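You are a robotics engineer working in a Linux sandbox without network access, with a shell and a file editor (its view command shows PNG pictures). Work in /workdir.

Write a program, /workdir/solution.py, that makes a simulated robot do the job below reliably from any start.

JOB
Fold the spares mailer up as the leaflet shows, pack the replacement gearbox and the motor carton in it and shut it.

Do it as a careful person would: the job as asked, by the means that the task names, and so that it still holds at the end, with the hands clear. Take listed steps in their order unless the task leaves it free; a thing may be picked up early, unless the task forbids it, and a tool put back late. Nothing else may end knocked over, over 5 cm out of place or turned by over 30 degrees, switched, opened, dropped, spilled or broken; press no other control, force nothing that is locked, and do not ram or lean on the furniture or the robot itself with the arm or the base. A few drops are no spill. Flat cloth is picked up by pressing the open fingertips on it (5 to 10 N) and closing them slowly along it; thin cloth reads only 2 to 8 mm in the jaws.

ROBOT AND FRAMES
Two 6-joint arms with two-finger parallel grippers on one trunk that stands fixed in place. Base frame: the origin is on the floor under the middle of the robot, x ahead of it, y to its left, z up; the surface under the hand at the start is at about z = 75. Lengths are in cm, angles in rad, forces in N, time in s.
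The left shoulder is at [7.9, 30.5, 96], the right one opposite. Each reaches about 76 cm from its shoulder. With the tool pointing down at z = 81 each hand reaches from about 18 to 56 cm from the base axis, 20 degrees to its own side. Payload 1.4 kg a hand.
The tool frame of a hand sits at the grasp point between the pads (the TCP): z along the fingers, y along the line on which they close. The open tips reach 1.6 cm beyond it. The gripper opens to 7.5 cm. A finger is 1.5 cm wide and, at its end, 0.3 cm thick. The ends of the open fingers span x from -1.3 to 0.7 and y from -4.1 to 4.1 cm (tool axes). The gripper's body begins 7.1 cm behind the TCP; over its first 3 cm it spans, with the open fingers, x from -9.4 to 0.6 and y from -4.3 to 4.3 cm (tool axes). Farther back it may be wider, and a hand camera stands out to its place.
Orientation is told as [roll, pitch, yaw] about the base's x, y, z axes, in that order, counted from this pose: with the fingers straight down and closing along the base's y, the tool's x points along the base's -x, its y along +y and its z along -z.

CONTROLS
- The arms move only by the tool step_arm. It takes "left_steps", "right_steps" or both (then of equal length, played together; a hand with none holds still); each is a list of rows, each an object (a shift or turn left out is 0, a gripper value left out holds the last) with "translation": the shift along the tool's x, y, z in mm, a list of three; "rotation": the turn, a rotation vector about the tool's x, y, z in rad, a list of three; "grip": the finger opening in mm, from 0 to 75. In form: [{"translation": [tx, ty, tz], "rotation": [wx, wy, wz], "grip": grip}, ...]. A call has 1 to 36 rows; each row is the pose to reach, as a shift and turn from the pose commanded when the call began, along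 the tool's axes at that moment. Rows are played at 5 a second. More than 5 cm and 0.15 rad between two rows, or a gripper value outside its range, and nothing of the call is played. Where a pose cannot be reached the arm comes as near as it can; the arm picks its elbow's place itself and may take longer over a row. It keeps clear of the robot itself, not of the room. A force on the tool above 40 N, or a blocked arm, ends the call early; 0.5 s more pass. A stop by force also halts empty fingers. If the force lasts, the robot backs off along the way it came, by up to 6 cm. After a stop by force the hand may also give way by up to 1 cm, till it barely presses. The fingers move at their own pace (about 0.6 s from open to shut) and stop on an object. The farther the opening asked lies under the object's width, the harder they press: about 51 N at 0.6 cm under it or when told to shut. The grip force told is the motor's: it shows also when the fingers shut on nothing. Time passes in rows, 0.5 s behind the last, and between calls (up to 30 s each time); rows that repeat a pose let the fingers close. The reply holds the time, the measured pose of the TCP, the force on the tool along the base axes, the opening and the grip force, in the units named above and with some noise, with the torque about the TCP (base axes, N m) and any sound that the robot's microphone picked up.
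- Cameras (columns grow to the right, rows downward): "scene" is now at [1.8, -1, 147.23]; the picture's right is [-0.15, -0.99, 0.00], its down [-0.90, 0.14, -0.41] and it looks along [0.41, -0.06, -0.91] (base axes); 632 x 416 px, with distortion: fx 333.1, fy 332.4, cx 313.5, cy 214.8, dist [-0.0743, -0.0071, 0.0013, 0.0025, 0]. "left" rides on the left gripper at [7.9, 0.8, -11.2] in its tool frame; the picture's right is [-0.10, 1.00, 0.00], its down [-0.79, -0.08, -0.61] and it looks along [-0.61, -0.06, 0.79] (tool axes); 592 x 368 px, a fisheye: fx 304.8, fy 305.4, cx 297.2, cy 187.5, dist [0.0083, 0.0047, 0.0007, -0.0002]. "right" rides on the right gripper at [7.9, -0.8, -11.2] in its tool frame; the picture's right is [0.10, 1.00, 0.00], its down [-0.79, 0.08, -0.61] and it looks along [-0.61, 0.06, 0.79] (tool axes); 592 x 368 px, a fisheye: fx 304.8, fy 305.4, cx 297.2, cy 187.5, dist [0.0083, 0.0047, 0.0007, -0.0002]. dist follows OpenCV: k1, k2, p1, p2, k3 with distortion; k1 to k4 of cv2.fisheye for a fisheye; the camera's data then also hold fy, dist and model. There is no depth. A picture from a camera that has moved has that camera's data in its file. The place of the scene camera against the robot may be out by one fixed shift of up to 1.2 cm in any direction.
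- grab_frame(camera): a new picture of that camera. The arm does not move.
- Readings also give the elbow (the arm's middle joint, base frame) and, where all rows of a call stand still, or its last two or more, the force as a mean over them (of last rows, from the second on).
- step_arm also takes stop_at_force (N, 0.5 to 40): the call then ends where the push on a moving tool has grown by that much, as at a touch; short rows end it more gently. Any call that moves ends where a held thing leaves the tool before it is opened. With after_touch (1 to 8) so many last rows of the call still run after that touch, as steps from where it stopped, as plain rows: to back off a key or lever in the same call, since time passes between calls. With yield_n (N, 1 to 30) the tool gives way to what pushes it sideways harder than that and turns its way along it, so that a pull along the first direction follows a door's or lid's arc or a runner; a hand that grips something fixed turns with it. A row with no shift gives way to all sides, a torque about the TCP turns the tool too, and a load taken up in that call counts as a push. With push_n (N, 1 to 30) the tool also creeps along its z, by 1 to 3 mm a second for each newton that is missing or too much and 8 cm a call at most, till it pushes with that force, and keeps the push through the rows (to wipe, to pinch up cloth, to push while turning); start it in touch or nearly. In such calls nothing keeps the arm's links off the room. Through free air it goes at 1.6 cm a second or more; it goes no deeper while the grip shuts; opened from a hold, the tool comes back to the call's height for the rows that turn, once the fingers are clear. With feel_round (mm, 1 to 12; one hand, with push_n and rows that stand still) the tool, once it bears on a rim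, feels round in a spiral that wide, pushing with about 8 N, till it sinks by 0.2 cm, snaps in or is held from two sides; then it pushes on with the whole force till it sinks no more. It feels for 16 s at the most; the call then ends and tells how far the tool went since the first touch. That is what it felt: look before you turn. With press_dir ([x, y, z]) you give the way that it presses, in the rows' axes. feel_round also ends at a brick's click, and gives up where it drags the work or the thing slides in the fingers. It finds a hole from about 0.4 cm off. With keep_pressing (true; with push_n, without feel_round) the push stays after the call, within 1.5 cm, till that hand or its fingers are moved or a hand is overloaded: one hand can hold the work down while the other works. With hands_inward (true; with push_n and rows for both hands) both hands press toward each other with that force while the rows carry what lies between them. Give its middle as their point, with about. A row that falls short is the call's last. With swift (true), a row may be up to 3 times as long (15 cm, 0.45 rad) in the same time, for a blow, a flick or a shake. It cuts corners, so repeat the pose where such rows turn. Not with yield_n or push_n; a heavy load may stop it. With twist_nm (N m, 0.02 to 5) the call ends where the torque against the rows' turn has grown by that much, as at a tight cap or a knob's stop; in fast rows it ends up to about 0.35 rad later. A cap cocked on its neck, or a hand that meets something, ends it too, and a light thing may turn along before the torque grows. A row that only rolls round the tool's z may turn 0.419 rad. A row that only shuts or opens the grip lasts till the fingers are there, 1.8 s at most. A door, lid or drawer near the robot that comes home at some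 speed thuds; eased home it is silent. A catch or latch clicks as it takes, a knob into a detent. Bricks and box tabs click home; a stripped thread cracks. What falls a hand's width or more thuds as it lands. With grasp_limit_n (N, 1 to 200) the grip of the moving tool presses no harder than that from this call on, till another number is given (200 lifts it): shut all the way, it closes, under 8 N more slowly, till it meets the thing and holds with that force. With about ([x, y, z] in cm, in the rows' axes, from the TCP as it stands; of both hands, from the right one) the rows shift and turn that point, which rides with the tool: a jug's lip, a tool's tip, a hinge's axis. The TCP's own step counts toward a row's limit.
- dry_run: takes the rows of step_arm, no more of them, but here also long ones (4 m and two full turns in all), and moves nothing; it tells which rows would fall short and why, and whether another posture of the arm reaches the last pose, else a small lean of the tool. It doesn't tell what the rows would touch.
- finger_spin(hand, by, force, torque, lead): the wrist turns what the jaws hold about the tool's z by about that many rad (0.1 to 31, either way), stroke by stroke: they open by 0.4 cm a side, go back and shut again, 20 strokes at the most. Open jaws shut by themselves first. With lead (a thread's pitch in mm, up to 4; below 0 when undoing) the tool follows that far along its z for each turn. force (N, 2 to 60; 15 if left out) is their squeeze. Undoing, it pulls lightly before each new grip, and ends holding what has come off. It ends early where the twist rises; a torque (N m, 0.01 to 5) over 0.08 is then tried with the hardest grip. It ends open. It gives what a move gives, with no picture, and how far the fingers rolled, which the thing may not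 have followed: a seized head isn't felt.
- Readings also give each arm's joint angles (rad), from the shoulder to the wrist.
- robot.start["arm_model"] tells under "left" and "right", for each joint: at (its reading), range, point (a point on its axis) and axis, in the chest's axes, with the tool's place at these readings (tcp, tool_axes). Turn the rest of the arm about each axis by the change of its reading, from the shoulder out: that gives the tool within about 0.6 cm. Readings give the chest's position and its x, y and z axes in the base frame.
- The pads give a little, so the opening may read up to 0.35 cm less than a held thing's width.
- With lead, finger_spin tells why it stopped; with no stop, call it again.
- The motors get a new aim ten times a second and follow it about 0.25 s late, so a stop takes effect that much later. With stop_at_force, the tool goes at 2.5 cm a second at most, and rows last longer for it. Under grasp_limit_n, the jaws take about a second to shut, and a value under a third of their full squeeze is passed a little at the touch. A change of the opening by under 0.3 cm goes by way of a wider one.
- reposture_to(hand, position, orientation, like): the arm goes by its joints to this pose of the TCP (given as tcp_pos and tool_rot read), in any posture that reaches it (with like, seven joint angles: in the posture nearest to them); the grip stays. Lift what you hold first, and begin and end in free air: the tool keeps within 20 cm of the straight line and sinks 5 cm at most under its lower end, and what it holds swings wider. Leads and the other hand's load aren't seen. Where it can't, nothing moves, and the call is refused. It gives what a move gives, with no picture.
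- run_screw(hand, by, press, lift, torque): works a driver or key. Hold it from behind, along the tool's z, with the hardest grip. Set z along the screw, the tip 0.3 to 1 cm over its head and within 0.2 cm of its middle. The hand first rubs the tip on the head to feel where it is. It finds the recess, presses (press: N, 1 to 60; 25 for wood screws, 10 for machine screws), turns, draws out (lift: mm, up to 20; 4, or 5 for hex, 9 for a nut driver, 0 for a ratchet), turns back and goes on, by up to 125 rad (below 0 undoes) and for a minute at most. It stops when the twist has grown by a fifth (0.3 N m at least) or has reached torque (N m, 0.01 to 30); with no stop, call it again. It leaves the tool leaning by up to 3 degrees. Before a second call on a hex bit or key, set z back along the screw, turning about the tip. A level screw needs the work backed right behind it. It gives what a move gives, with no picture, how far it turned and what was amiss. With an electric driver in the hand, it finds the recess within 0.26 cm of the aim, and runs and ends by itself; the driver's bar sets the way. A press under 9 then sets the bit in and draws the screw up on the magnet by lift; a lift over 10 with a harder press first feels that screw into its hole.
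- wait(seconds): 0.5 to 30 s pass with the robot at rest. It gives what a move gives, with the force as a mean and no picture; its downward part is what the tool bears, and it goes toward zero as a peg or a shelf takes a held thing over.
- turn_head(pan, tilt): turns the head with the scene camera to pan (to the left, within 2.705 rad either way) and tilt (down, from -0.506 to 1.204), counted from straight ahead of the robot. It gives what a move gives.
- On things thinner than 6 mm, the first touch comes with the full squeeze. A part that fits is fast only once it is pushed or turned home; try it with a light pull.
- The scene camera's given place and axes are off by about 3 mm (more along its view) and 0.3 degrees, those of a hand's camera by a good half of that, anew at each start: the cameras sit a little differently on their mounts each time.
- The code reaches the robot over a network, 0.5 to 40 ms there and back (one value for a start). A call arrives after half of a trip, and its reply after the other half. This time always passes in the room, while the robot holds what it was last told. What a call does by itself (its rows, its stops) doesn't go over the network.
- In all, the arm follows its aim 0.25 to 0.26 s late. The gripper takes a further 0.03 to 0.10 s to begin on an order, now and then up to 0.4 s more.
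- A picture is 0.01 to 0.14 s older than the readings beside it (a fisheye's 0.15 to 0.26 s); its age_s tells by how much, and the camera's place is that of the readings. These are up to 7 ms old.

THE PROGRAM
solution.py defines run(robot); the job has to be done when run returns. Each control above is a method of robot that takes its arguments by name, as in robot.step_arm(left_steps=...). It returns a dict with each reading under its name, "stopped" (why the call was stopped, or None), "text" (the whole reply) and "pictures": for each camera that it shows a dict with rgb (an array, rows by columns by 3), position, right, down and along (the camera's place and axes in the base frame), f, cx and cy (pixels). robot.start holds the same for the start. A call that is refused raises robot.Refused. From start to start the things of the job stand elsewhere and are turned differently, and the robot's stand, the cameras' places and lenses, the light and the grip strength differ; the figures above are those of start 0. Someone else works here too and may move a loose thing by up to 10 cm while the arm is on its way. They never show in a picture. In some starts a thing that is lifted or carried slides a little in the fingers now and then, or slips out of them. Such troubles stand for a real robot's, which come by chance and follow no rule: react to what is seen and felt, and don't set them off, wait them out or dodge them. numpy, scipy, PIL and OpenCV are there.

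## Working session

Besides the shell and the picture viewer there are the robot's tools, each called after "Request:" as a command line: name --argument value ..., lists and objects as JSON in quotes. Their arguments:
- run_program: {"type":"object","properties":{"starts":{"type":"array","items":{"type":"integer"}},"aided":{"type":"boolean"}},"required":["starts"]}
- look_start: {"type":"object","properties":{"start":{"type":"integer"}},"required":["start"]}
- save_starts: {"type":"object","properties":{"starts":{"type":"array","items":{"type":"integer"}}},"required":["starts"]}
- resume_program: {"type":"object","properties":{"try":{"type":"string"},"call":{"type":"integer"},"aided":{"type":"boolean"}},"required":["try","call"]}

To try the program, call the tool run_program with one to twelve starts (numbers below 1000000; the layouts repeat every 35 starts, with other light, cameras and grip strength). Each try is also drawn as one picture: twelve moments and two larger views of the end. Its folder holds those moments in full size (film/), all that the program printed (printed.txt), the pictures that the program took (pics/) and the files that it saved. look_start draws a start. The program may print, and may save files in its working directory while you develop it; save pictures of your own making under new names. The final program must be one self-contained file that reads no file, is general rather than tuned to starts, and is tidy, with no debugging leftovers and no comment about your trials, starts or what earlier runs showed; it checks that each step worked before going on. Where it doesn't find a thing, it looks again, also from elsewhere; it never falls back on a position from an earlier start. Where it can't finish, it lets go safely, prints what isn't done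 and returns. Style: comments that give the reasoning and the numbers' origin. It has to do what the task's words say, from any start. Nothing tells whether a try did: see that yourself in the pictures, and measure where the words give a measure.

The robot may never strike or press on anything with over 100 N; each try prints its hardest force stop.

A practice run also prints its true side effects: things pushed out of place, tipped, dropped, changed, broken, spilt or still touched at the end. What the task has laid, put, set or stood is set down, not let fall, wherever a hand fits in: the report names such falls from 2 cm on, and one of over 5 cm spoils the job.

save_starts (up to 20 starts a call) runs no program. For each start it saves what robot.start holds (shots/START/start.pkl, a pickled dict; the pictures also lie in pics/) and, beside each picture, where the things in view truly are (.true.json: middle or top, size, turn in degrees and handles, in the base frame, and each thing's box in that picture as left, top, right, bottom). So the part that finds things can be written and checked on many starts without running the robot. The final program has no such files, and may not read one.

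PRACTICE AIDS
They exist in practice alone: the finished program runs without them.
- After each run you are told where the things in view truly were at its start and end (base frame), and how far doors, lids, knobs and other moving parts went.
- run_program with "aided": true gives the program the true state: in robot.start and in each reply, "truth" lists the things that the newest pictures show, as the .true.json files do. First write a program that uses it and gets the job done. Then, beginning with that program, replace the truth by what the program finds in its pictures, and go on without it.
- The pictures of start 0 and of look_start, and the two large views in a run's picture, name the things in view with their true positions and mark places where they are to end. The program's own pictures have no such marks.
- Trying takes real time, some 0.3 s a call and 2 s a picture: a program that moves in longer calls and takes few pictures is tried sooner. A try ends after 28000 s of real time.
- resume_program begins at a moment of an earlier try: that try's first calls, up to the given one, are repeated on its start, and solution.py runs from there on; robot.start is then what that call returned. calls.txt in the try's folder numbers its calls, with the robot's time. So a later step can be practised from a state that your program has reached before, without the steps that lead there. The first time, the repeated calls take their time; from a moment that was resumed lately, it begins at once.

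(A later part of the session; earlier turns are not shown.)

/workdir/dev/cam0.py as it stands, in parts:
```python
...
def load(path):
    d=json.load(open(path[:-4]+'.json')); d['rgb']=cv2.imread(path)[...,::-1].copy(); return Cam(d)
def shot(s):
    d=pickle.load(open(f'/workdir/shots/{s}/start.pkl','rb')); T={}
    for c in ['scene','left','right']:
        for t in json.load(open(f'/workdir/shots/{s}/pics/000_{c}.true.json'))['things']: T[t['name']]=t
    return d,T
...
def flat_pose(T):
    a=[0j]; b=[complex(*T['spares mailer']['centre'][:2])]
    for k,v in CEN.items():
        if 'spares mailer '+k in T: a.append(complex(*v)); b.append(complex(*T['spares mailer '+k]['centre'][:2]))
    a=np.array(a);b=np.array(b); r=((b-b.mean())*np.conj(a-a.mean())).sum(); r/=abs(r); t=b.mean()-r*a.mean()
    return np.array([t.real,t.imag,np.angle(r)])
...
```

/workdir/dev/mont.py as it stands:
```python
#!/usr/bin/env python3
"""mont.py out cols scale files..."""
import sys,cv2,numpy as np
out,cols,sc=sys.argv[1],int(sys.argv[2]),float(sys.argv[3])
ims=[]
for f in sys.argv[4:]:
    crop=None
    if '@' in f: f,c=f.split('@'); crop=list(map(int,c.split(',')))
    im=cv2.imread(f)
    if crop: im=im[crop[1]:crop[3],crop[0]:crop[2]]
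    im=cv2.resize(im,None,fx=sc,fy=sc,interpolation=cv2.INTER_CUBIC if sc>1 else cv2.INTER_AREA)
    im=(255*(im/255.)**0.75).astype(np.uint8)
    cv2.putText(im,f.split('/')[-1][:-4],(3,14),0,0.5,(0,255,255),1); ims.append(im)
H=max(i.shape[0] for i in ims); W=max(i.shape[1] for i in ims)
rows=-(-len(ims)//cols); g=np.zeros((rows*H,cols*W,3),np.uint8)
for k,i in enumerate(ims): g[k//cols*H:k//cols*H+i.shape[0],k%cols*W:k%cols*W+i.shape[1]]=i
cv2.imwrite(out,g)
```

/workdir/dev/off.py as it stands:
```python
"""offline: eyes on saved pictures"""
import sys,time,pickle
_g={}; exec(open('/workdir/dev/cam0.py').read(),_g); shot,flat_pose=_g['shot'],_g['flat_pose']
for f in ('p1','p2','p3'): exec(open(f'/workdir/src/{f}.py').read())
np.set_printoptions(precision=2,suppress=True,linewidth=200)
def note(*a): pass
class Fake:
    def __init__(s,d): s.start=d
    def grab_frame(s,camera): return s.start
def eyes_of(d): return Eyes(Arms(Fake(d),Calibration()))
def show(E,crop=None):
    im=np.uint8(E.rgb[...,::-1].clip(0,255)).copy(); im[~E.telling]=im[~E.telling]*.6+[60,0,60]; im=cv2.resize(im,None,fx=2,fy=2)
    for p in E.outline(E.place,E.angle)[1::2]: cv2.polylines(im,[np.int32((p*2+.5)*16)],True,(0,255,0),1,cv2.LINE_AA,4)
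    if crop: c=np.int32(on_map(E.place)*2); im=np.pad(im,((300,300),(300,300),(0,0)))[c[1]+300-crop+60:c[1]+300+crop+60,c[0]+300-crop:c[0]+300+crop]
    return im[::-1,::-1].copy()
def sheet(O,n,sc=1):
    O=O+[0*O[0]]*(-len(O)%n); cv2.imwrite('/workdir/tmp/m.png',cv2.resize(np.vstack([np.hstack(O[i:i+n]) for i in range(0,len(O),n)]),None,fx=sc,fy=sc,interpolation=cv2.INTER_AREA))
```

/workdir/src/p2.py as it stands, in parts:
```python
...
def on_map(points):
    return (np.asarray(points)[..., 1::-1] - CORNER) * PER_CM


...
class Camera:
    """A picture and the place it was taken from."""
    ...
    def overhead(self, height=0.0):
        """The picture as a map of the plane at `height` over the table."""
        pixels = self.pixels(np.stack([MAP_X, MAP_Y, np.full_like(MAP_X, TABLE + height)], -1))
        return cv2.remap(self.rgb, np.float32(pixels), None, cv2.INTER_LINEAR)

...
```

```bash
cd /workdir && cat dev/rep.py; cat tmp/t.py; ls shots/0 shots/0/pics; python3 -c "
import json
d=json.load(open('shots/0/pics/'+[f for f in __import__('os').listdir('shots/0/pics') if 'scene.true' in f][0]))
for t in (d['things'] if isinstance(d,dict) else d)[:40]: print(str(t)[:260])
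"
```

```text
"""Local MuJoCo replica with the robot's API (dev only)."""
import numpy as np, mujoco, cv2, copy
from scipy.spatial import ConvexHull
from scipy.spatial.transform import Rotation as Rot
import sys; sys.path.insert(0,'/workdir/dev')
from lib0 import fk, ik, rpy_of, LO, HI, Rz, R0
TH=0.25
def mir(P,sx,sy=1): return [(sx*x,sy*y) for x,y in P]
def rect(x0,x1,y0,y1): return [(x0,y0),(x1,y0),(x1,y1),(x0,y1)]
EAR=[(8.49,4.95),(12.2,5.05),(12.65,5.4),(12.65,8.7),(10.3,10.25),(8.49,10.3)]
WING=[(7.7,10.85),(8.7,10.9),(10.2,11.7),(11.5,12.9),(12.65,14.6),(12.65,17.1),(7.7,18.9)]
TUCK=[(7.25,19.5),(7.25,22.65),(7.08,23.5),(6.6,24.2),(5.9,24.68),(5.05,24.85)]
# name,parent,pivot,axis,crease length,polys
PAN=[('front wall','base',(0,-4.65),(-1,0),17,[rect(-8.49,8.49,-9.4,-4.65),rect(1.1,8.49,-10.5,-9.4),rect(-8.49,-1.1,-10.5,-9.4)]),
 ('back wall','base',(0,4.65),(1,0),17,[rect(-8.49,8.49,4.65,10.53)]),
 ('lid','back wall',(0,10.53),(1,0),15.4,[rect(-7.7,7.7,10.53,19.5)]),
 ('tuck flap','lid',(0,19.5),(1,0),14.5,[TUCK+mir(TUCK,-1)])]
for s,n in ((1,'right'),(-1,'left')):
    a=(0,-s)
    PAN+=[(n+' front ear','front wall',(8.49*s,-7),a,5.35,[mir(EAR,s,-1)]),(n+' back ear','back wall',(8.49*s,7),a,5.35,[mir(EAR,s)]),
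      (n+' lid wing','lid',(7.7*s,15),a,8,[mir(WING,s)]),(n+' outer wall','base',(8.83*s,0),a,9.3,[mir(rect(8.83,14.72,-4.75,4.75),s)]),
      (n+' wall top',n+' outer wall',(14.72*s,0),a,8.8,[mir(rect(14.72,15.41,-4.4,4.4),s)]),
      (n+' inner wall',n+' wall top',(15.41*s,0),a,8.8,[mir([(15.41,-4.35),(21.05,-4.1),(21.05,4.1),(15.41,4.35)],s)])]
def box(x0,x1,y0,y1,z0,z1): return [(x,y,z) for x in (x0,x1) for y in (y0,y1) for z in (z0,z1)]
def cyl(a,b,r):
    a=np.array(a,float);b=np.array(b,float);d=(b-a)/np.linalg.norm(b-a);u=np.cross(d,[.3,.5,.81]);u/=np.linalg.norm(u);v=np.cross(d,u)
    return [c+r*(u*np.cos(t)+v*np.sin(t)) for c in (a,b) for t in np.arange(10)*np.pi/5]
class Refused(Exception): pass
class Rep:
    Refused=Refused
    def __init__(s,pose=(38,0,-90),mu=(0.6,0.45,0.5),My=1.35,edge=20,items=((45,30,0),(45,-30,0)),seed=0,err=0,var=0,lim={},soft=(0.004,0.95,0.99)):
        s.geo=[]; meshes=[]; s.rng=np.random.default_rng(seed)
        def G(V,kind,col,mass=None):
            n=f'g{len(s.geo)}'; V=np.array(V,float); s.geo.append([n,V,col])
            meshes.append(f'<mesh name="{n}" vertex="{" ".join(f"{v:.5f}" for v in V.ravel()/100)}"/>')
            at={'card':f'contype="1" conaffinity="15" friction="{mu[2]}"','left':f'contype="2" conaffinity="13" priority="2" condim="4" friction="{mu[0]} 0.002"','right':f'contype="4" conaffinity="11" priority="2" condim="4" friction="{mu[0]} 0.002"'}[kind]
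            return f'<geom name="{n}" type="mesh" mesh="{n}" {at} '+(f'mass="{mass}"' if mass else 'density="180"')+'/>'
        f=lambda v:' '.join(f'{x/100:.5f}' for x in v)
        def slab(P,o,col): return G([(x-o[0],y-o[1],z) for x,y in P for z in (-TH/2,TH/2)],'card',col)
        def kids(par,o):
            t=''
            for n,p,c,a,L,polys in PAN:
                if p!=par: continue
                col=(90,150,230) if 'ear' in n else (130,200,160) if 'wing' in n or 'tuck' in n else (110,165,205)
                t+=f'<body name="{n}" pos="{f([c[0]-o[0],c[1]-o[1],0])}"><joint name="{n}" axis="{a[0]} {a[1]} 0" range="-1.5 {np.radians(lim.get(n,170 if n in ('front wall','back wall') else 170))}" armature="1e-5" damping="{L*3e-4}" frictionloss="{0.075*L/100}" solimpfriction="0.99 0.999 0.001" solreffriction="0.004 1"/>'+''.join(slab(P,c,col) for P in polys)+kids(n,c)+'</body>'
            return t
        W=f'<body name="base" pos="{f([pose[0],pose[1],75+TH/2])}" euler="0 0 {np.radians(pose[2])}"><joint type="free" armature="1e-5"/>'+slab(rect(-8.83,8.83,-4.65,4.65),(0,0),(95,145,185))+kids('base',(0,0))+'</body>'
        for n,p,z,m,c in (('replacement gearbox',items[0],(11.4,2.6,2.1),.08,(30,30,30)),('motor carton',items[1],(5.2,2.8,2.0),.03,(250,220,200))):
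            W+=f'<body name="{n}" pos="{f([p[0],p[1],75.3+z[2]/2])}" euler="0 0 {np.radians(p[2])}"><freejoint/>'+G(box(*[k*v/2 for v in z for k in (-1,1)]),'card',c,m)+'</body>'
        act='';eq=''
        for h,sg in (('left',1),('right',-1)):
            D=(120,70,70) if sg>0 else (70,70,120); Wh=(220,220,220)
            J=lambda i,ax,ref=0:f'<joint name="{h}{i}" axis="{ax}" ref="{ref}" armature="{[.03,.03,.03,.01,.01,.01][i]}" damping="{[7,7,7,1.2,1.2,1.0][i]}" frictionloss="{[.4,.5,.4,.09,.1,.05][i]}" solimpfriction="0.99 0.999 0.001"/>'
            fg=''
            for k in (1,-1):
                sec=[(1.3,-.4,.75,0,.2),(-1.6,-3.1,.8,.05,.55),(-5.2,-7.5,.8,.3,2.1),(-7,-7.5,.8,.37,2.3)]
                S=[[(x,k*y,z) for x in (a,b) for y in (c,d)] for z,a,b,c,d in sec]
                fg+=f'<body gravcomp="1"><joint name="{h}f{k}" type="slide" axis="0 {k} 0" range="0 0.0375" armature="0.5" damping="60"/>'+''.join(G(S[i]+S[i+1],h,D,.02) for i in range(3))+G([(x,k*y,z) for z,xs in ((1.2,(-.35,.7)),(-1.6,(-2,.7))) for x in xs for y in (-.02,.1)],h,D,.001).replace(f'friction="{mu[0]}','friction="1.1')+'</body>'
            W+=(f'<body pos="{f([6,30*sg,96])}" gravcomp="1">{J(0,f"0 0 {-sg}")}'+G(cyl((0,0,-6),(0,0,2),4),h,Wh,1)+
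              f'<body pos="0.02 0 0" gravcomp="1">{J(1,"0 1 0")}'+G(cyl((0,0,0),(0,0,26.4),3.5),h,Wh,1.4)+
              f'<body pos="0 0 0.264" gravcomp="1">{J(2,"0 1 0",np.pi/2)}'+G(cyl((0,0,6),(24.5,0,6),3.2),h,Wh,1)+
              f'<body pos="0.245 0 0.06" gravcomp="1">{J(3,"0 1 0",np.pi/2)}'+G(cyl((0,-3.5,0),(0,3.5,0),3),h,D,.3)+G(cyl((2,0,-7.4),(8,0,-7.4),3),h,D,.2)+
              f'<body pos="0 0 -0.074" gravcomp="1">{J(4,f"{sg} 0 0",np.pi/2)}{J(5,f"0 0 {sg}")}'+G(cyl((0,0,3),(0,0,-7),3),h,D,.4)+
              f'<body name="{h}tool" pos="-0.044 0 -0.1663" quat="0 0 1 0" gravcomp="1">'+G(box(-9.4,.6,-4.6,4.6,-10.1,-7.1),h,D,.5)+G(cyl((0,.8*sg,-9.5),(7.9,.8*sg,-12.5),.8),h,D,.01)+G(box(6.8,9.8,.8*sg-1.4,.8*sg+1.4,-13.5,-10.5),h,(40,40,40),.03)+fg+'</body>'*6)
            act+=''.join(f'<position joint="{h}{i}" kp="{k}"/>' for i,k in enumerate([80,80,80,10,10,10]))+f'<position name="{h}g" joint="{h}f1" kp="34000" forcerange="-102 102"/>'
            eq+=f'<joint joint1="{h}f1" joint2="{h}f-1" solref="0.004 1" solimp="0.99 0.999 0.001"/>'
        s.m=mujoco.MjModel.from_xml_string(f'''<mujoco><compiler angle="radian"/><option timestep="0.001" integrator="implicitfast" cone="elliptic" impratio="100" noslip_iterations="0"><flag multiccd="enable"/></option>
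<default><geom solref="{soft[0]} 1" solimp="{soft[1]} {soft[2]} 0.001"/><joint solreflimit="0.004 1" solimplimit="0.98 0.995 0.001"/></default><asset>{"".join(meshes)}</asset>
<worldbody><geom name="table" type="box" size="0.4 1 0.05" pos="{edge/100+.4} 0 0.7" contype="8" conaffinity="7" priority="1" friction="{mu[1]}"/>{W}</worldbody><equality>{eq}</equality><actuator>{act}</actuator></mujoco>''')
        m=s.m; s.d=d=mujoco.MjData(m); s.edge=edge
        for g in s.geo:
            H=ConvexHull(g[1]); F={}
            for t,e in zip(H.simplices,H.equations): F.setdefault(tuple(np.round(e,3)),set()).update(t)
            g+=[m.geom(g[0]).bodyid[0],[(np.array(e[:3]),list(v)) for e,v in F.items()]]
        s.jid=np.array([m.joint(p[0]).id for p in PAN]); s.qa=m.jnt_qposadr[s.jid]; s.My=np.array([(My if p[0] in ('front wall','back wall') else 1.15 if p[3][0] else 0.95 if 'top' in p[0] else 0.8)*p[4]/100 for p in PAN])*(1+var*s.rng.uniform(-1,1,len(PAN))); s.mx=np.full(len(PAN),np.radians(14.))
        s.aq={h:m.joint(h+'0').qposadr[0] for h in ('left','right')}; s.ac={'left':0,'right':7}
        s.off={h:s.rng.normal(0,err,3) for h in s.aq}
        s.cmd={}; s.g={}; s.lock={'left':False,'right':False}; s.film=[]; s.every=0; s.views=[(-60,30),(0,89)]; s.hits={}; s.sound=''
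        for h,sg in (('left',1),('right',-1)):
            s.cmd[h]=(np.array([30,32.*sg,96]),R0.copy()); q=ik(h,*s.cmd[h])[0]; d.qpos[s.aq[h]:s.aq[h]+8]=[*q,.0375,.0375]; d.ctrl[s.ac[h]:s.ac[h]+7]=[*q,.0375]; s.g[h]=75
        s.run(0.2); s.start=s.reply()
    def preset(s,**mx):
        from lib0 import SH
        for i,p in enumerate(PAN):
            v=mx.get(SH[p[0]])
            if v is None: continue
            v=np.atleast_1d(v); s.m.qpos_spring[s.qa[i]]=np.radians(v[0]); s.d.qpos[s.qa[i]]=np.radians(v[-1])
        mujoco.mj_forward(s.m,s.d); s.run(0.3); s.start=s.reply()
    def creep(s,dt):
        q=s.d.qpos[s.qa]; r=s.m.qpos_spring[s.qa]; y=.244
        r=np.maximum(r,np.minimum(q-y,.55*(q-y))); r=np.minimum(r,np.maximum(q+y,.58*(q+y))); r=r+np.maximum(.66*(q-y)-r,0)*(q>y)*(1-np.exp(-dt/6.6))
        s.m.qpos_spring[s.qa]=r; s.m.jnt_stiffness[s.jid]=s.My/(y+.72*abs(r))
    def run(s,T,qt=None):
        m,d=s.m,s.d; n=max(1,int(round(T/0.02))); c0=d.ctrl.copy()
        for k in range(n):
            for h,a in s.ac.items():
                if qt and h in qt: d.ctrl[a:a+6]=c0[a:a+6]+(qt[h]-c0[a:a+6])*(k+1)/n
                d.ctrl[a+6]+=np.clip((s.g[h]/2000 if s.g[h]>0 else -.003)-d.ctrl[a+6],-.00125,.00125)
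            s.creep(0.02)
            for h in s.lock:
                j=[m.joint(h+n) for n in (' outer wall',' wall top',' inner wall')]; a=np.cumsum([d.qpos[x.qposadr[0]] for x in j])
                if not s.lock[h] and np.array([5.89,.69,5.8])@np.cos(a)>-.95 and abs(a[0]-1.57)<.2 and a[2]>4: s.lock[h]=True; s.sound='sound: a click'
                if s.lock[h]:
                    for x in j[1:]: m.jnt_range[x.id]=[1.55,1.6]
            mujoco.mj_step(m,d,20)
            if d.ncon:
                ct=m.geom_contype[d.contact.geom]; 
                if (ct.sum(1)==6).any(): s.hits.setdefault('hands',[]).append(round(d.time,1))
            if s.every and int(d.time/s.every+1e-6)>int((d.time-.02)/s.every+1e-6): s.snap()
    def reply(s,stopped=None):
        d=s.d; r=dict(t=round(d.time,1),stopped=stopped,text=s.sound,pictures={}); s.sound=''
        for h,a in s.aq.items():
            q=d.qpos[a:a+6].copy(); p,R,P,A=fk(h,q,True); J=np.vstack([np.cross(A,(p-P)/100).T,A.T]); w=-np.linalg.lstsq(J.T,d.actuator_force[s.ac[h]:s.ac[h]+6],rcond=1e-2)[0]
            r.update({h+'_tcp_pos':np.round(p-s.off[h],2).tolist(),h+'_tool_rot':rpy_of(R).tolist(),h+'_force':np.round(w[:3],1).tolist(),h+'_width':round(max(0,(d.qpos[a+6]+d.qpos[a+7])*100),2),h+'_joint angles':np.insert(q,2,0).tolist()})
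        T=[]
        for n,b in (('spares mailer','base'),('replacement gearbox',)*2,('motor carton',)*2):
            B=d.body(b); R=B.xmat.reshape(3,3); T.append(dict(name=n,centre=np.round(B.xpos*100,2).tolist(),yaw=round(np.degrees(np.arctan2(R[1,0],R[0,0])),1),tilt=round(np.degrees(np.arccos(min(1,R[2,2]))))))
        for p,a in zip(PAN,s.qa): T.append(dict(name='spares mailer '+p[0],now=round(np.degrees(d.qpos[a]),1)))
        r['truth']=T; return r
    def step_arm(s,left_steps=None,right_steps=None,swift=False,grasp_limit_n=None,**kw):
        rows={h:v for h,v in (('left',left_steps),('right',right_steps)) if v}; c0=dict(s.cmd); k=3 if swift else 1
        for h in rows:
            if grasp_limit_n: s.m.actuator(h+'g').forcerange=np.array([-2,2])*min(51,grasp_limit_n)
        for i in range(len(next(iter(rows.values())))):
            qt={}
            for h,v in rows.items():
                p,R=c0[h]; w=v[i]; n=(p+R@np.array(w.get('translation',[0,0,0]))/10,R@Rot.from_rotvec(w.get('rotation',[0,0,0])).as_matrix())
                if np.linalg.norm(n[0]-s.cmd[h][0])>5*k or Rot.from_matrix(n[1].T@s.cmd[h][1]).magnitude()>.15*k: raise Refused('row too long')
                s.cmd[h]=n; s.g[h]=w.get('grip',s.g[h]); q,mg=ik(h,n[0]+s.off[h],n[1]); qt[h]=np.clip(q,LO,HI)
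                cm=n[0]+n[1]@[7.9,0,-11.2]
                if cm[0]<19 and cm[2]<88: s.hits.setdefault('plate '+h,[]).append(round(s.d.time,1))
                if mg<0: s.hits.setdefault('reach '+h,[]).append(round(s.d.time,1))
            s.run(0.2,qt)
        s.run(0.4); return s.reply()
    def wait(s,seconds): s.creep(seconds); s.run(min(seconds,.5)); return s.reply()
    def grab_frame(s,camera): return dict(pictures={},truth=s.reply()['truth'])
    def turn_head(s,pan,tilt): return s.reply()
    def draw(s,az,el,W=380,H=300,sc=8,c=(0,2,7)):
        B=s.d.body('base'); R=B.xmat.reshape(3,3); M=Rz(np.arctan2(R[1,0],R[0,0])); c=B.xpos*100+M@c
        a,e=np.radians([az,el]); back=M@[np.sin(a)*np.cos(e),-np.cos(a)*np.cos(e),np.sin(e)]; rt=M@[np.cos(a),np.sin(a),0]; V=np.array([rt,-np.cross(back,rt),-back])
        im=np.full((H,W,3),245,np.uint8); Z=np.full((H,W),1e9,np.float32); light=np.array([-.3,-.5,-.8])
        for n,P,col,b,F in s.geo:
            if col==(220,220,220) or any(k in s.m.body(b).name for k in getattr(s,'hide',())): continue
            R=V@s.d.xmat[b].reshape(3,3); Q=(P@R.T+V@(s.d.xpos[b]*100-c))*sc+[W/2,H/2,0]
            for nn,ix in F:
                nn=R@nn
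                if nn[2]>-.02: continue
                q=Q[ix]; x0,y0=np.maximum(np.floor(q[:,:2].min(0)).astype(int),0); x1,y1=np.minimum(np.ceil(q[:,:2].max(0)).astype(int)+1,[W,H])
                if x1<=x0 or y1<=y0: continue
                hull=cv2.convexHull(np.round((q[:,:2]-[x0,y0])*16).astype(np.int32)); mk=np.zeros((y1-y0,x1-x0),np.uint8); cv2.fillConvexPoly(mk,hull,1,8,4); cv2.polylines(mk,[hull],True,2,1,8,4)
                z=np.clip(q[0,2]-((np.arange(x0,x1)[None]-q[0,0])*nn[0]+(np.arange(y0,y1)[:,None]-q[0,1])*nn[1])/nn[2],q[:,2].min(),q[:,2].max())
                zz=Z[y0:y1,x0:x1]; k=(mk>0)&(z<zz); zz[k]=z[k]; cc=np.array(col)*(.6+.4*max(0,nn@light)); im[y0:y1,x0:x1][k]=cc; im[y0:y1,x0:x1][k&(mk==2)]=cc*.5
        return im
    def snap(s,txt=''):
        im=np.vstack([s.draw(*v) for v in s.views]); cv2.putText(im,f'{s.d.time:.1f} {txt}',(3,14),0,.5,(0,0,200),1); im[:,-1]=0; im[-1]=0; s.film.append(im)
    def save(s,path='/workdir/tmp/m.png',cols=4,n=8):
        F=s.film
        if not F: return
        if len(F)>n: F=[F[int(round(i))] for i in np.linspace(0,len(F)-1,n)]
        cols=min(cols,len(F)); F=F+[0*F[0]]*(-len(F)%cols); cv2.imwrite(path,np.vstack([np.hstack(F[i:i+cols]) for i in range(0,len(F),cols)]))
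if __name__=='__main__':
    import time
    r=Rep(); r.snap(); r.preset(F=140,B=140,lfe=140,rfe=140,lbe=140,rbe=140,ro=60,rt=110,ri=70); t=time.time(); r.run(5); print(time.time()-t); r.snap(); r.save()
    from lib0 import tline; print(tline(r.reply()))
def _rep(s,hand,position,orientation):
    s.cmd[hand]=(np.array(position,float),Rot.from_euler('xyz',orientation).as_matrix()@R0); return s.reply()
Rep.reposture_to=_rep
exec(open('/workdir/dev/h.py').read())
R,J=setup(pose=(37.6,1.5,-173),items=((45,45,0),(45,-45,0))); R.views=[(90,10,380,260,7,(0,6,9))]
J.front_wall(); J.eyes.look(); J.back_wall(); J.eyes.look(); hold=J.face_robot(); J.eyes.look()
R.film=R.film[3:6]+R.film[-9:]; R.save(n=12)
shots/0:
pics
start.pkl

shots/0/pics:
000_left.json
000_left.png
000_left.true.json
000_right.json
000_right.png
000_right.true.json
000_scene.json
000_scene.png
000_scene.true.json
{'name': 'spares mailer', 'centre': [33.2, -15.6, 75.1], 'size': [17.6, 9.3, 0.3], 'yaw': 154.0, 'tilt': 0, 'foot_top_z': [75.0, 75.3], 'box': [328, 176, 383, 252]}
{'name': 'replacement gearbox', 'centre': [44.2, 22.8, 76.0], 'size': [11.4, 2.6, 2.1], 'yaw': -78.0, 'tilt': 0, 'foot_top_z': [75.0, 77.1], 'box': [168, 180, 218, 207]}
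{'name': 'spares mailer inside', 'top': [33.1, -16.0, 75.3], 'size': [13.2, 6.6], 'yaw': 154.0}
{'name': 'motor carton', 'centre': [33.6, -43.9, 76.0], 'size': [5.2, 2.8, 2.0], 'yaw': -156.0, 'tilt': 0, 'foot_top_z': [75.0, 77.0], 'box': [457, 181, 482, 206]}
{'name': 'spares mailer left lid wing', 'centre': [35.6, -33.4, 75.1], 'handles': [[37.1, -35.1, 75.1]], 'moves': 'turns', 'axis': [-0.43, -0.9, 0.0], 'pivot': [33.7, -32.3, 75.1], 'now': 0.0, 'shut_open': [90.0, 0.0], 'box': [407, 184, 440, 205]}
{'name': 'spares mailer lid', 'centre': [26.7, -29.2, 75.1], 'moves': 'turns', 'axis': [-0.9, 0.43, 0.0], 'pivot': [28.7, -25.1, 75.1], 'now': -0.0, 'shut_open': [90.0, 0.0], 'box': [394, 196, 443, 262]}
{'name': 'spares mailer left back ear', 'centre': [39.5, -26.8, 75.1], 'handles': [[40.9, -27.1, 75.1]], 'moves': 'turns', 'axis': [-0.43, -0.9, 0.0], 'pivot': [37.6, -26.2, 75.1], 'now': 0.0, 'shut_open': [90.0, 0.0], 'box': [384, 173, 406, 193]}
{'name': 'spares mailer back wall', 'centre': [29.9, -22.5, 75.1], 'moves': 'turns', 'axis': [-0.9, 0.43, 0.0], 'pivot': [31.2, -19.8, 75.1], 'now': -0.0, 'shut_open': [90.0, 0.0], 'box': [368, 188, 407, 258]}
{'name': 'spares mailer tuck flap', 'centre': [23.7, -35.5, 75.1], 'handles': [[22.9, -37.2, 75.1]], 'moves': 'turns', 'axis': [-0.9, 0.43, 0.0], 'pivot': [24.8, -33.2, 75.1], 'now': -0.0, 'shut_open': [90.0, 0.0], 'box': [434, 208, 463, 261]}
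{'name': 'spares mailer left outer wall', 'centre': [43.9, -20.7, 75.1], 'moves': 'turns', 'axis': [-0.43, -0.9, 0.0], 'pivot': [41.2, -19.4, 75.1], 'now': -0.0, 'shut_open': [90.0, 0.0], 'box': [347, 157, 388, 186]}
{'name': 'spares mailer left wall top', 'centre': [46.8, -22.1, 75.1], 'moves': 'turns', 'axis': [-0.43, -0.9, 0.0], 'pivot': [46.5, -22.0, 75.1], 'now': -0.0, 'shut_open': [90.0, 0.0], 'box': [354, 156, 387, 166]}
{'name': 'spares mailer right lid wing', 'centre': [17.9, -24.9, 75.1], 'handles': [[15.6, -24.8, 75.1]], 'moves': 'turns', 'axis': [0.43, 0.9, 0.0], 'pivot': [19.9, -25.7, 75.1], 'now': 0.0, 'shut_open': [90.0, 0.0], 'box': [395, 254, 422, 266]}
{'name': 'spares mailer right back ear', 'centre': [20.5, -17.8, 75.1], 'handles': [[19.4, -16.8, 75.1]], 'moves': 'turns', 'axis': [0.43, 0.9, 0.0], 'pivot': [22.3, -18.9, 75.1], 'now': 0.0, 'shut_open': [90.0, 0.0], 'box': [365, 251, 392, 270]}
{'name': 'spares mailer left inner wall', 'centre': [49.7, -23.5, 75.1], 'handles': [[51.6, -24.4, 75.1]], 'moves': 'turns', 'axis': [-0.43, -0.9, 0.0], 'pivot': [47.1, -22.3, 75.1], 'now': -0.0, 'shut_open': [90.0, 0.0], 'box': [354, 139, 390, 164]}
{'name': 'spares mailer left front ear', 'centre': [45.9, -13.4, 75.1], 'handles': [[47.0, -14.4, 75.1]], 'moves': 'turns', 'axis': [-0.43, -0.9, 0.0], 'pivot': [44.2, -12.3, 75.1], 'now': -0.0, 'shut_open': [90.0, 0.0], 'box': [325, 160, 349, 177]}
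{'name': 'spares mailer front wall', 'centre': [36.5, -8.8, 75.1], 'moves': 'turns', 'axis': [0.9, -0.43, 0.0], 'pivot': [35.2, -11.4, 75.1], 'now': 0.0, 'shut_open': [90.0, 0.0], 'box': [303, 171, 347, 239]}
```

View /workdir/start0/pics/000_scene.png

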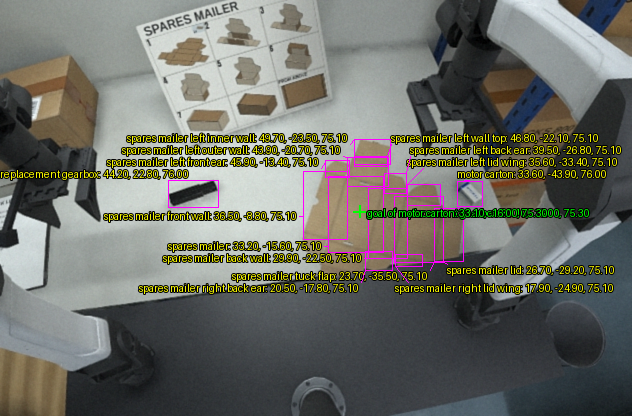

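```bash
cd /workdir && cat > tmp/a.py <<'E'
exec(open('dev/off.py').read())
names=set()
for s in range(35):
    d,T=shot(s); p=flat_pose(T); names|=set(T)
    g=T.get('replacement gearbox'); c=T.get('motor carton')
    f=lambda t:'None' if t is None else f"{t['centre'][0]:5.0f}{t['centre'][1]:5.0f}{t['yaw']:6.0f}"
    print(f"{s:2d} M{p[0]:5.0f}{p[1]:5.0f}{np.degrees(p[2]):6.0f} | G{f(g)} | C{f(c)} | head {d['head pan, tilt']}")
print([n for n in names if not n.startswith('spares mailer ')])
print(d.keys())
E
python3 tmp/a.py
```

```text
 0 M   33  -16   154 | G   44   23   -78 | C   34  -44  -156 | head [-0.155, 1.147]
 1 M   47    9   -93 | G   57   33   154 | C   53  -35    53 | head [0.065, 0.77]
 2 M   46   -8   -12 | G   44   30  -153 | C   51  -25   167 | head [0.049, 1.047]
 3 M   45   -7   -86 | G   62   14  -137 | C   57  -24  -128 | head [-0.323, 1.127]
 4 M   47   17   -99 | G   51   46   -50 | C   57  -24   174 | head [0.398, 0.969]
 5 M   48    1   -53 | G   46   31   145 | C   50  -35   -99 | head [0.101, 0.946]
 6 M   48   -5   -65 | G   60   20   -18 | C   42  -32   -96 | head [-0.131, 0.976]
 7 M   42   -0   -25 | G   33   50   170 | C   32  -18    41 | head [0.442, 1.134]
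 8 M   44   -8    18 | G   36   24  -156 | C   26  -35   -43 | head [0.18, 0.946]
 9 M   43   -6    -8 | G   40   34  -135 | C   39  -36   145 | head [0.012, 1.068]
10 M   48    2   -95 | G   57   42  -157 | C   62  -23   107 | head [-0.077, 1.007]
11 M   47   -6  -139 | G   49   39   166 | C   61  -41    12 | head [0.037, 0.932]
12 M   38   -6   -80 | G   28   34   -94 | C   25  -21  -100 | head [0.115, 1.161]
13 M   35   -8   166 | G   32   19    24 | C   21  -38   146 | head [-0.346, 1.173]
14 M   47   10    55 | G   55   32    27 | C   53  -19  -107 | head [0.358, 1.114]
15 M   48   -3   146 | G   40   36   109 | C   39  -40  -100 | head [0.035, 1.035]
16 M   46    1  -162 | G   48   25  -179 | C   32  -16  -170 | head [-0.143, 1.134]
17 M   39  -12  -147 | G   32   19   -82 | C   34  -44    36 | head [-0.368, 1.148]
18 M   39   -1    84 | G   46   39   106 | C   34  -31    41 | head [0.07, 1.066]
19 M   47  -20    24 | G   41   16   -11 | C   49  -37   -33 | head [0.014, 0.986]
20 M   45   -6  -132 | G   48   34   163 | C   47  -35  -173 | head [0.066, 1.058]
21 M   42   -2   152 | G   42   39    67 | C   45  -31    62 | head [0.086, 1.077]
22 M   51   14   140 | G   42   47   -78 | C   45  -26   116 | head [0.206, 1.028]
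23 M   25  -15  -113 | G   22   16    65 | C   30  -38   -33 | head [-0.051, 1.018]
24 M   38   -1  -107 | G   56   16    77 | C   53  -25     6 | head [0.113, 1.192]
25 M   39    2  -109 | G   52   26   125 | C   59  -18  -113 | head [0.185, 0.922]
26 M   40  -11    55 | G   33   22   137 | C   35  -42     3 | head [-0.157, 0.953]
27 M   30  -20  -174 | G   33    9   102 | C   42  -48  -166 | head [-0.232, 1.07]
28 M   31   -6   -64 | G   49   18   -33 | C   45  -34   125 | head [-0.012, 1.11]
29 M   39  -19  -121 | G   37    4   -29 | C   50  -46    72 | head [-0.433, 1.059]
30 M   40    2   -20 | G   36   39   -97 | C   32  -12   -51 | head [0.251, 1.117]
31 M   46   18  -134 | G   46   36  -157 | C   41  -10   146 | head [0.246, 1.168]
32 M   46   11  -124 | G   36   30  -160 | C   40  -17   -36 | head [0.243, 1.103]
33 M   41    5   -82 | G   46   29   -69 | C   30  -10   -40 | head [0.241, 1.11]
34 M   36  -11  -145 | G   46   23   -29 | C   31  -40    43 | head [-0.248, 1.136]
['motor carton', 'replacement gearbox', 'clipboard', 'spares mailer', 'packing box', 'packing box lid']
dict_keys(['stopped', 'text', 't', 'left_tcp_pos', 'left_tool_rot', 'left_force', 'left_torque', 'left_width', 'left_grip_force', 'left_joint angles', 'left_elbow', 'right_tcp_pos', 'right_tool_rot', 'right_force', 'right_torque', 'right_width', 'right_grip_force', 'right_joint angles', 'right_elbow', 'chest position', 'chest axes', 'head pan, tilt', 'pictures', 'arm_model'])
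```

```bash
cd /workdir && cat > tmp/b.py <<'E'
exec(open('dev/off.py').read())
O=[]
for s in range(int(sys.argv[1]),int(sys.argv[2])):
    d,T=shot(s); E=eyes_of(d); E.camera=Camera(d['pictures']['scene']); im=np.uint8(E.camera.overhead()[...,::-1]).copy()
    cv2.circle(im,tuple(np.int32(on_map([41.5,0]))),23*4,(0,0,255),1)
    im=im[::-1,::-1][:-40].copy(); cv2.putText(im,str(s),(5,25),0,.9,(0,255,255),2); O.append(im)
sheet(O,4,0.72)
E
python3 tmp/b.py 0 20
```

```text
(no output)
```

View /workdir/tmp/m.png

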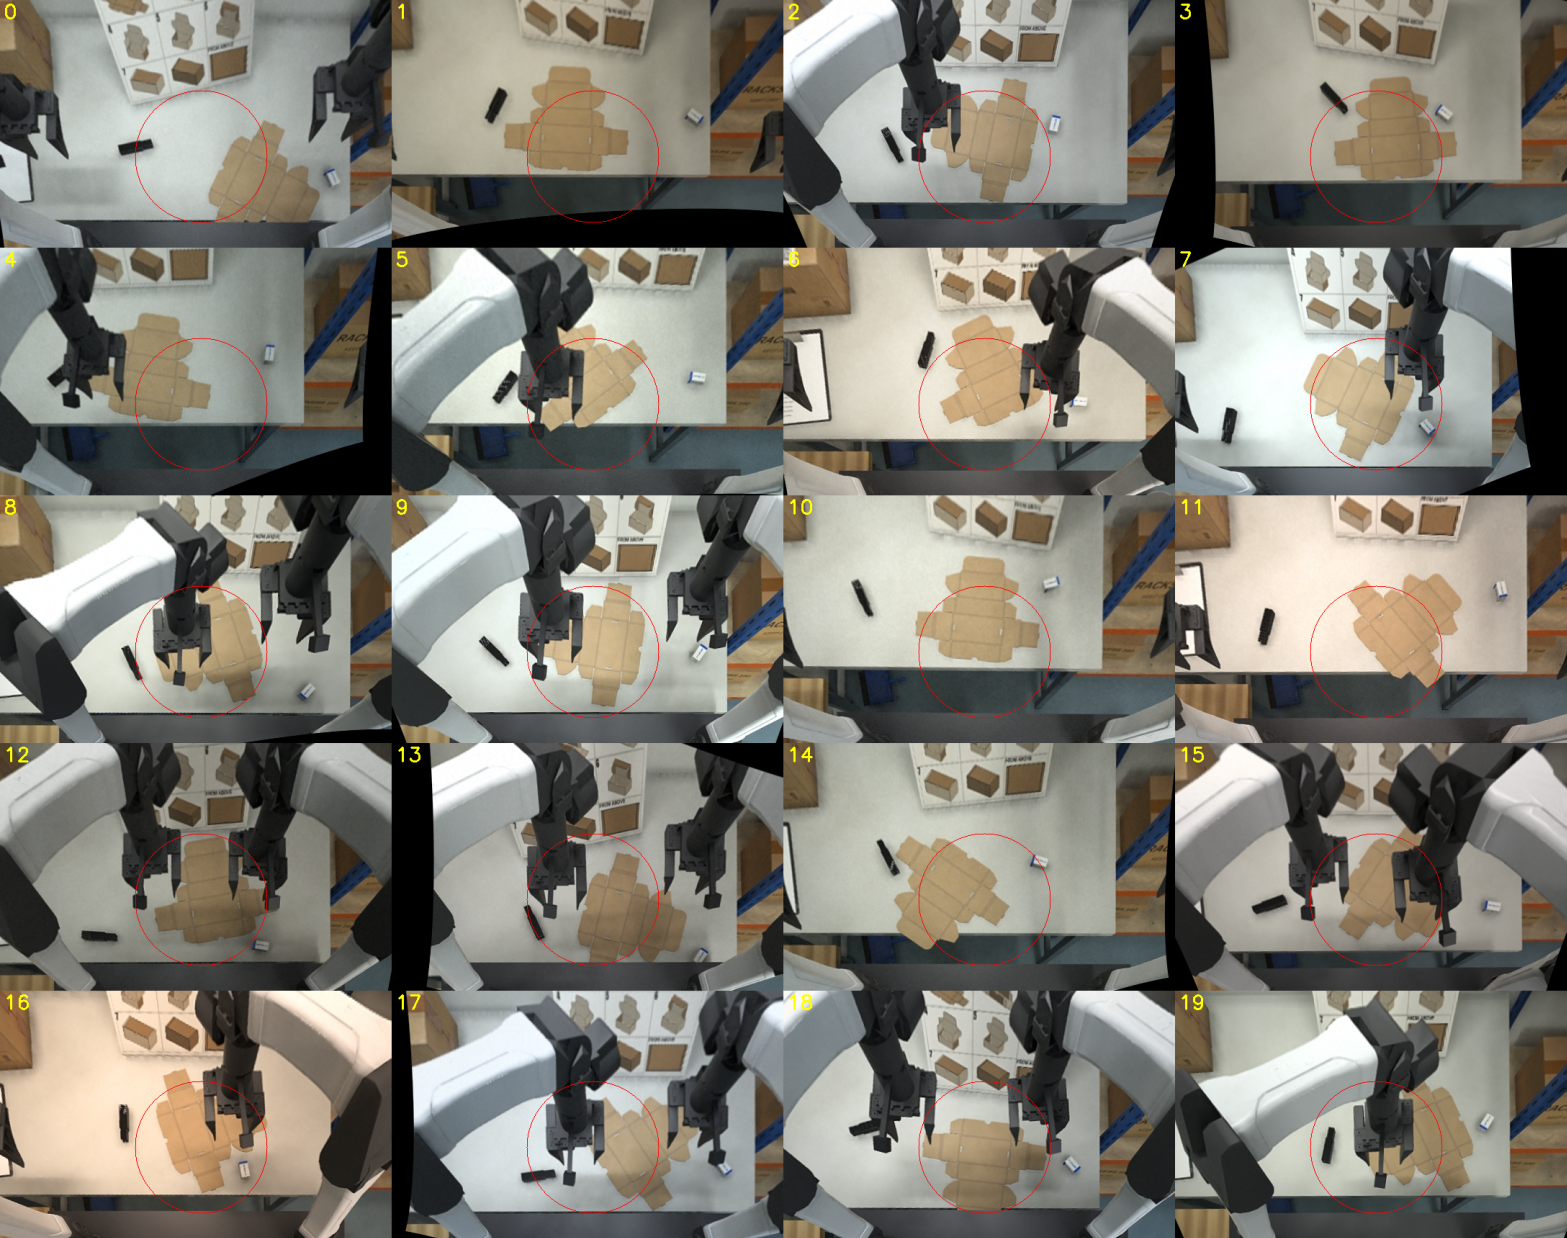

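```bash
cd /workdir && python3 tmp/b.py 20 35; ls runs/047_start24 runs/047_start24/pics | head -30; grep -n "def \|tag" dev/fit0.py | head -30; grep -n -i "swing" dev/e*.py | head
```

```text
runs/047_start24:
calls.txt
film
film.png
log.txt
pics
printed.txt
solution.py
state.pkl

runs/047_start24/pics:
219_scene.json
219_scene.png
225_scene.json
225_scene.png
230_scene.json
230_scene.png
238_scene.json
238_scene.png
246_scene.json
246_scene.png
251_scene.json
251_scene.png
260_scene.json
260_scene.png
267_scene.json
267_scene.png
269_scene.json
269_scene.png
273_scene.json
3:def outline(step=0.4):
13:def cardness(rgb):
20:def fitcam(cam,pose,draw=None,ranges=(45,30,20,12,8,5,4,4)):
23:    def pr(x,P): return cam.pix((P-p0-x[:3])@(Rot.from_rotvec(x[3:]).as_matrix()@Rc))
43:def skew(v): return np.array([[0,-v[2],v[1]],[v[2],0,-v[0]],[-v[1],v[0],0]])
44:def grav(p,R,P,A):
47:def basis(h,q):
51:def calib(rec,h):
54:        if e['h']!=h or e['tag'][0]!='p': continue
58:    def __init__(s,robot,cal,fp=None):
62:    def place(s,fp): s.fp=fp; s.c=np.array([*fp[:2],75.]); s.M=Rz(fp[2])
63:    def pose(s,h,tip,z,x,g=0):
68:    def go(s,L=None,R=None,**kw): return s.b.go(left=L and s.pose('left',*L),right=R and s.pose('right',*R),**kw)
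69:    def path(s,h,P,**kw): return s.b.play({h:[s.pose(h,*p) for p in P]},**kw)
70:    def tip(s,h):
72:    def say(s,*a): print(*a,file=s.out,flush=True)
73:    def log(s,n,h='right'):
76:    def see(s,h,fit=False):
dev/e10.py:6:            J.swing([39,2,np.pi]); look()
```

View /workdir/tmp/m.png

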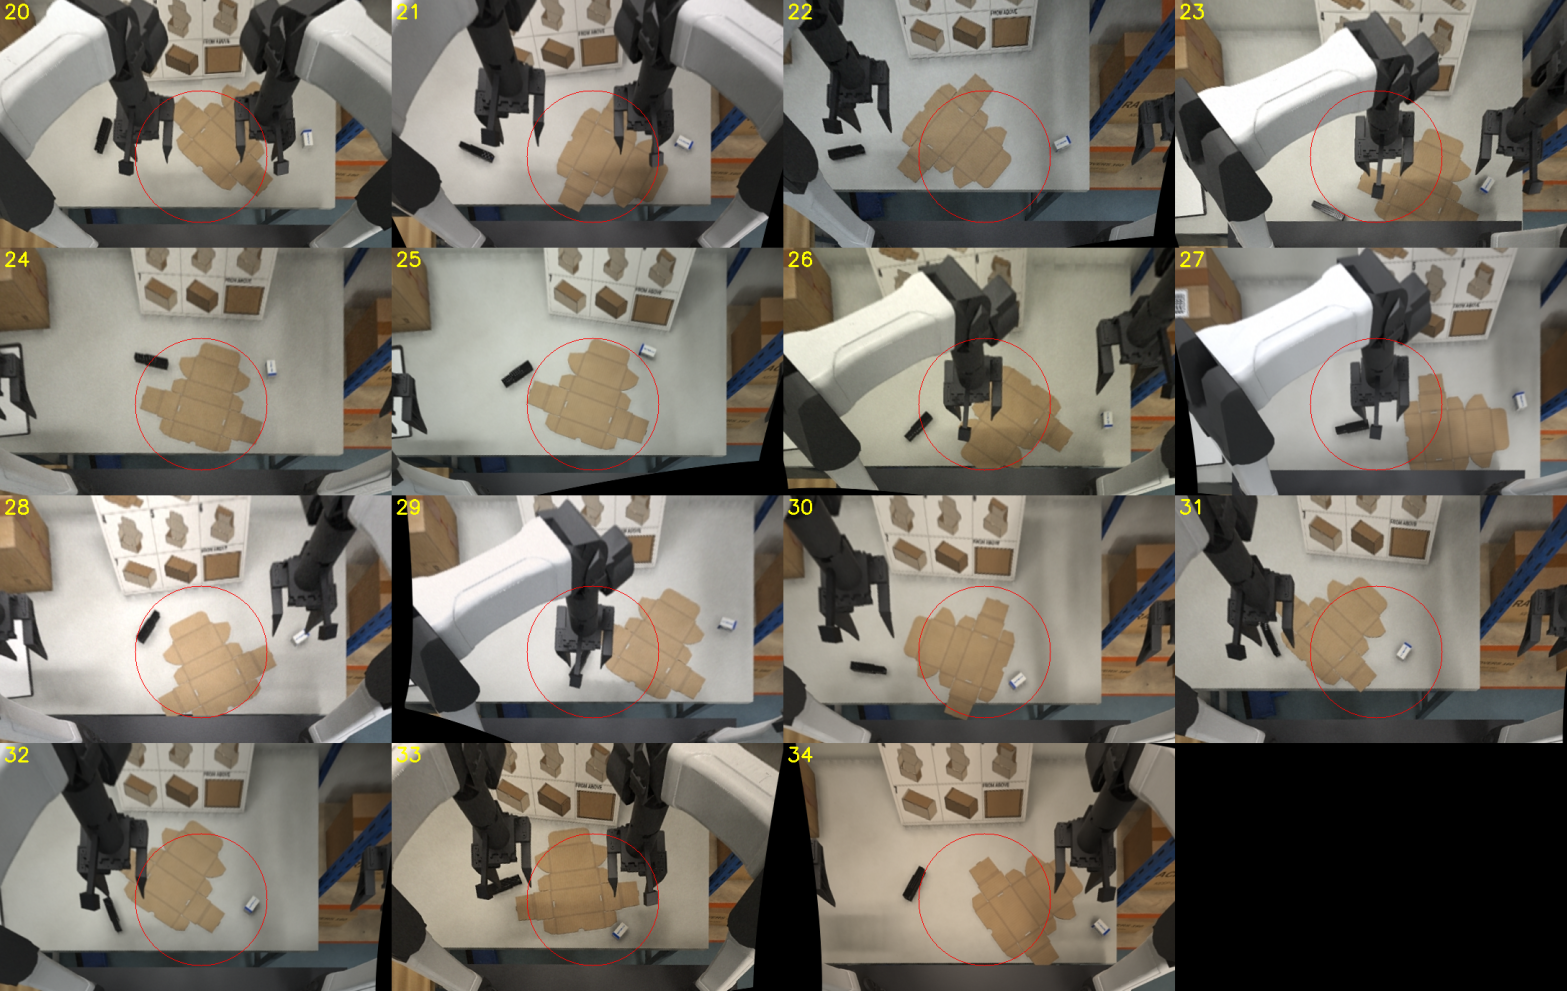

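```bash
cd /workdir && dev/mont.py tmp/m2.png 2 1 shots/23/pics/000_scene.png shots/27/pics/000_scene.png shots/23/pics/000_left.png shots/23/pics/000_right.png
```

```text
(no output)
```

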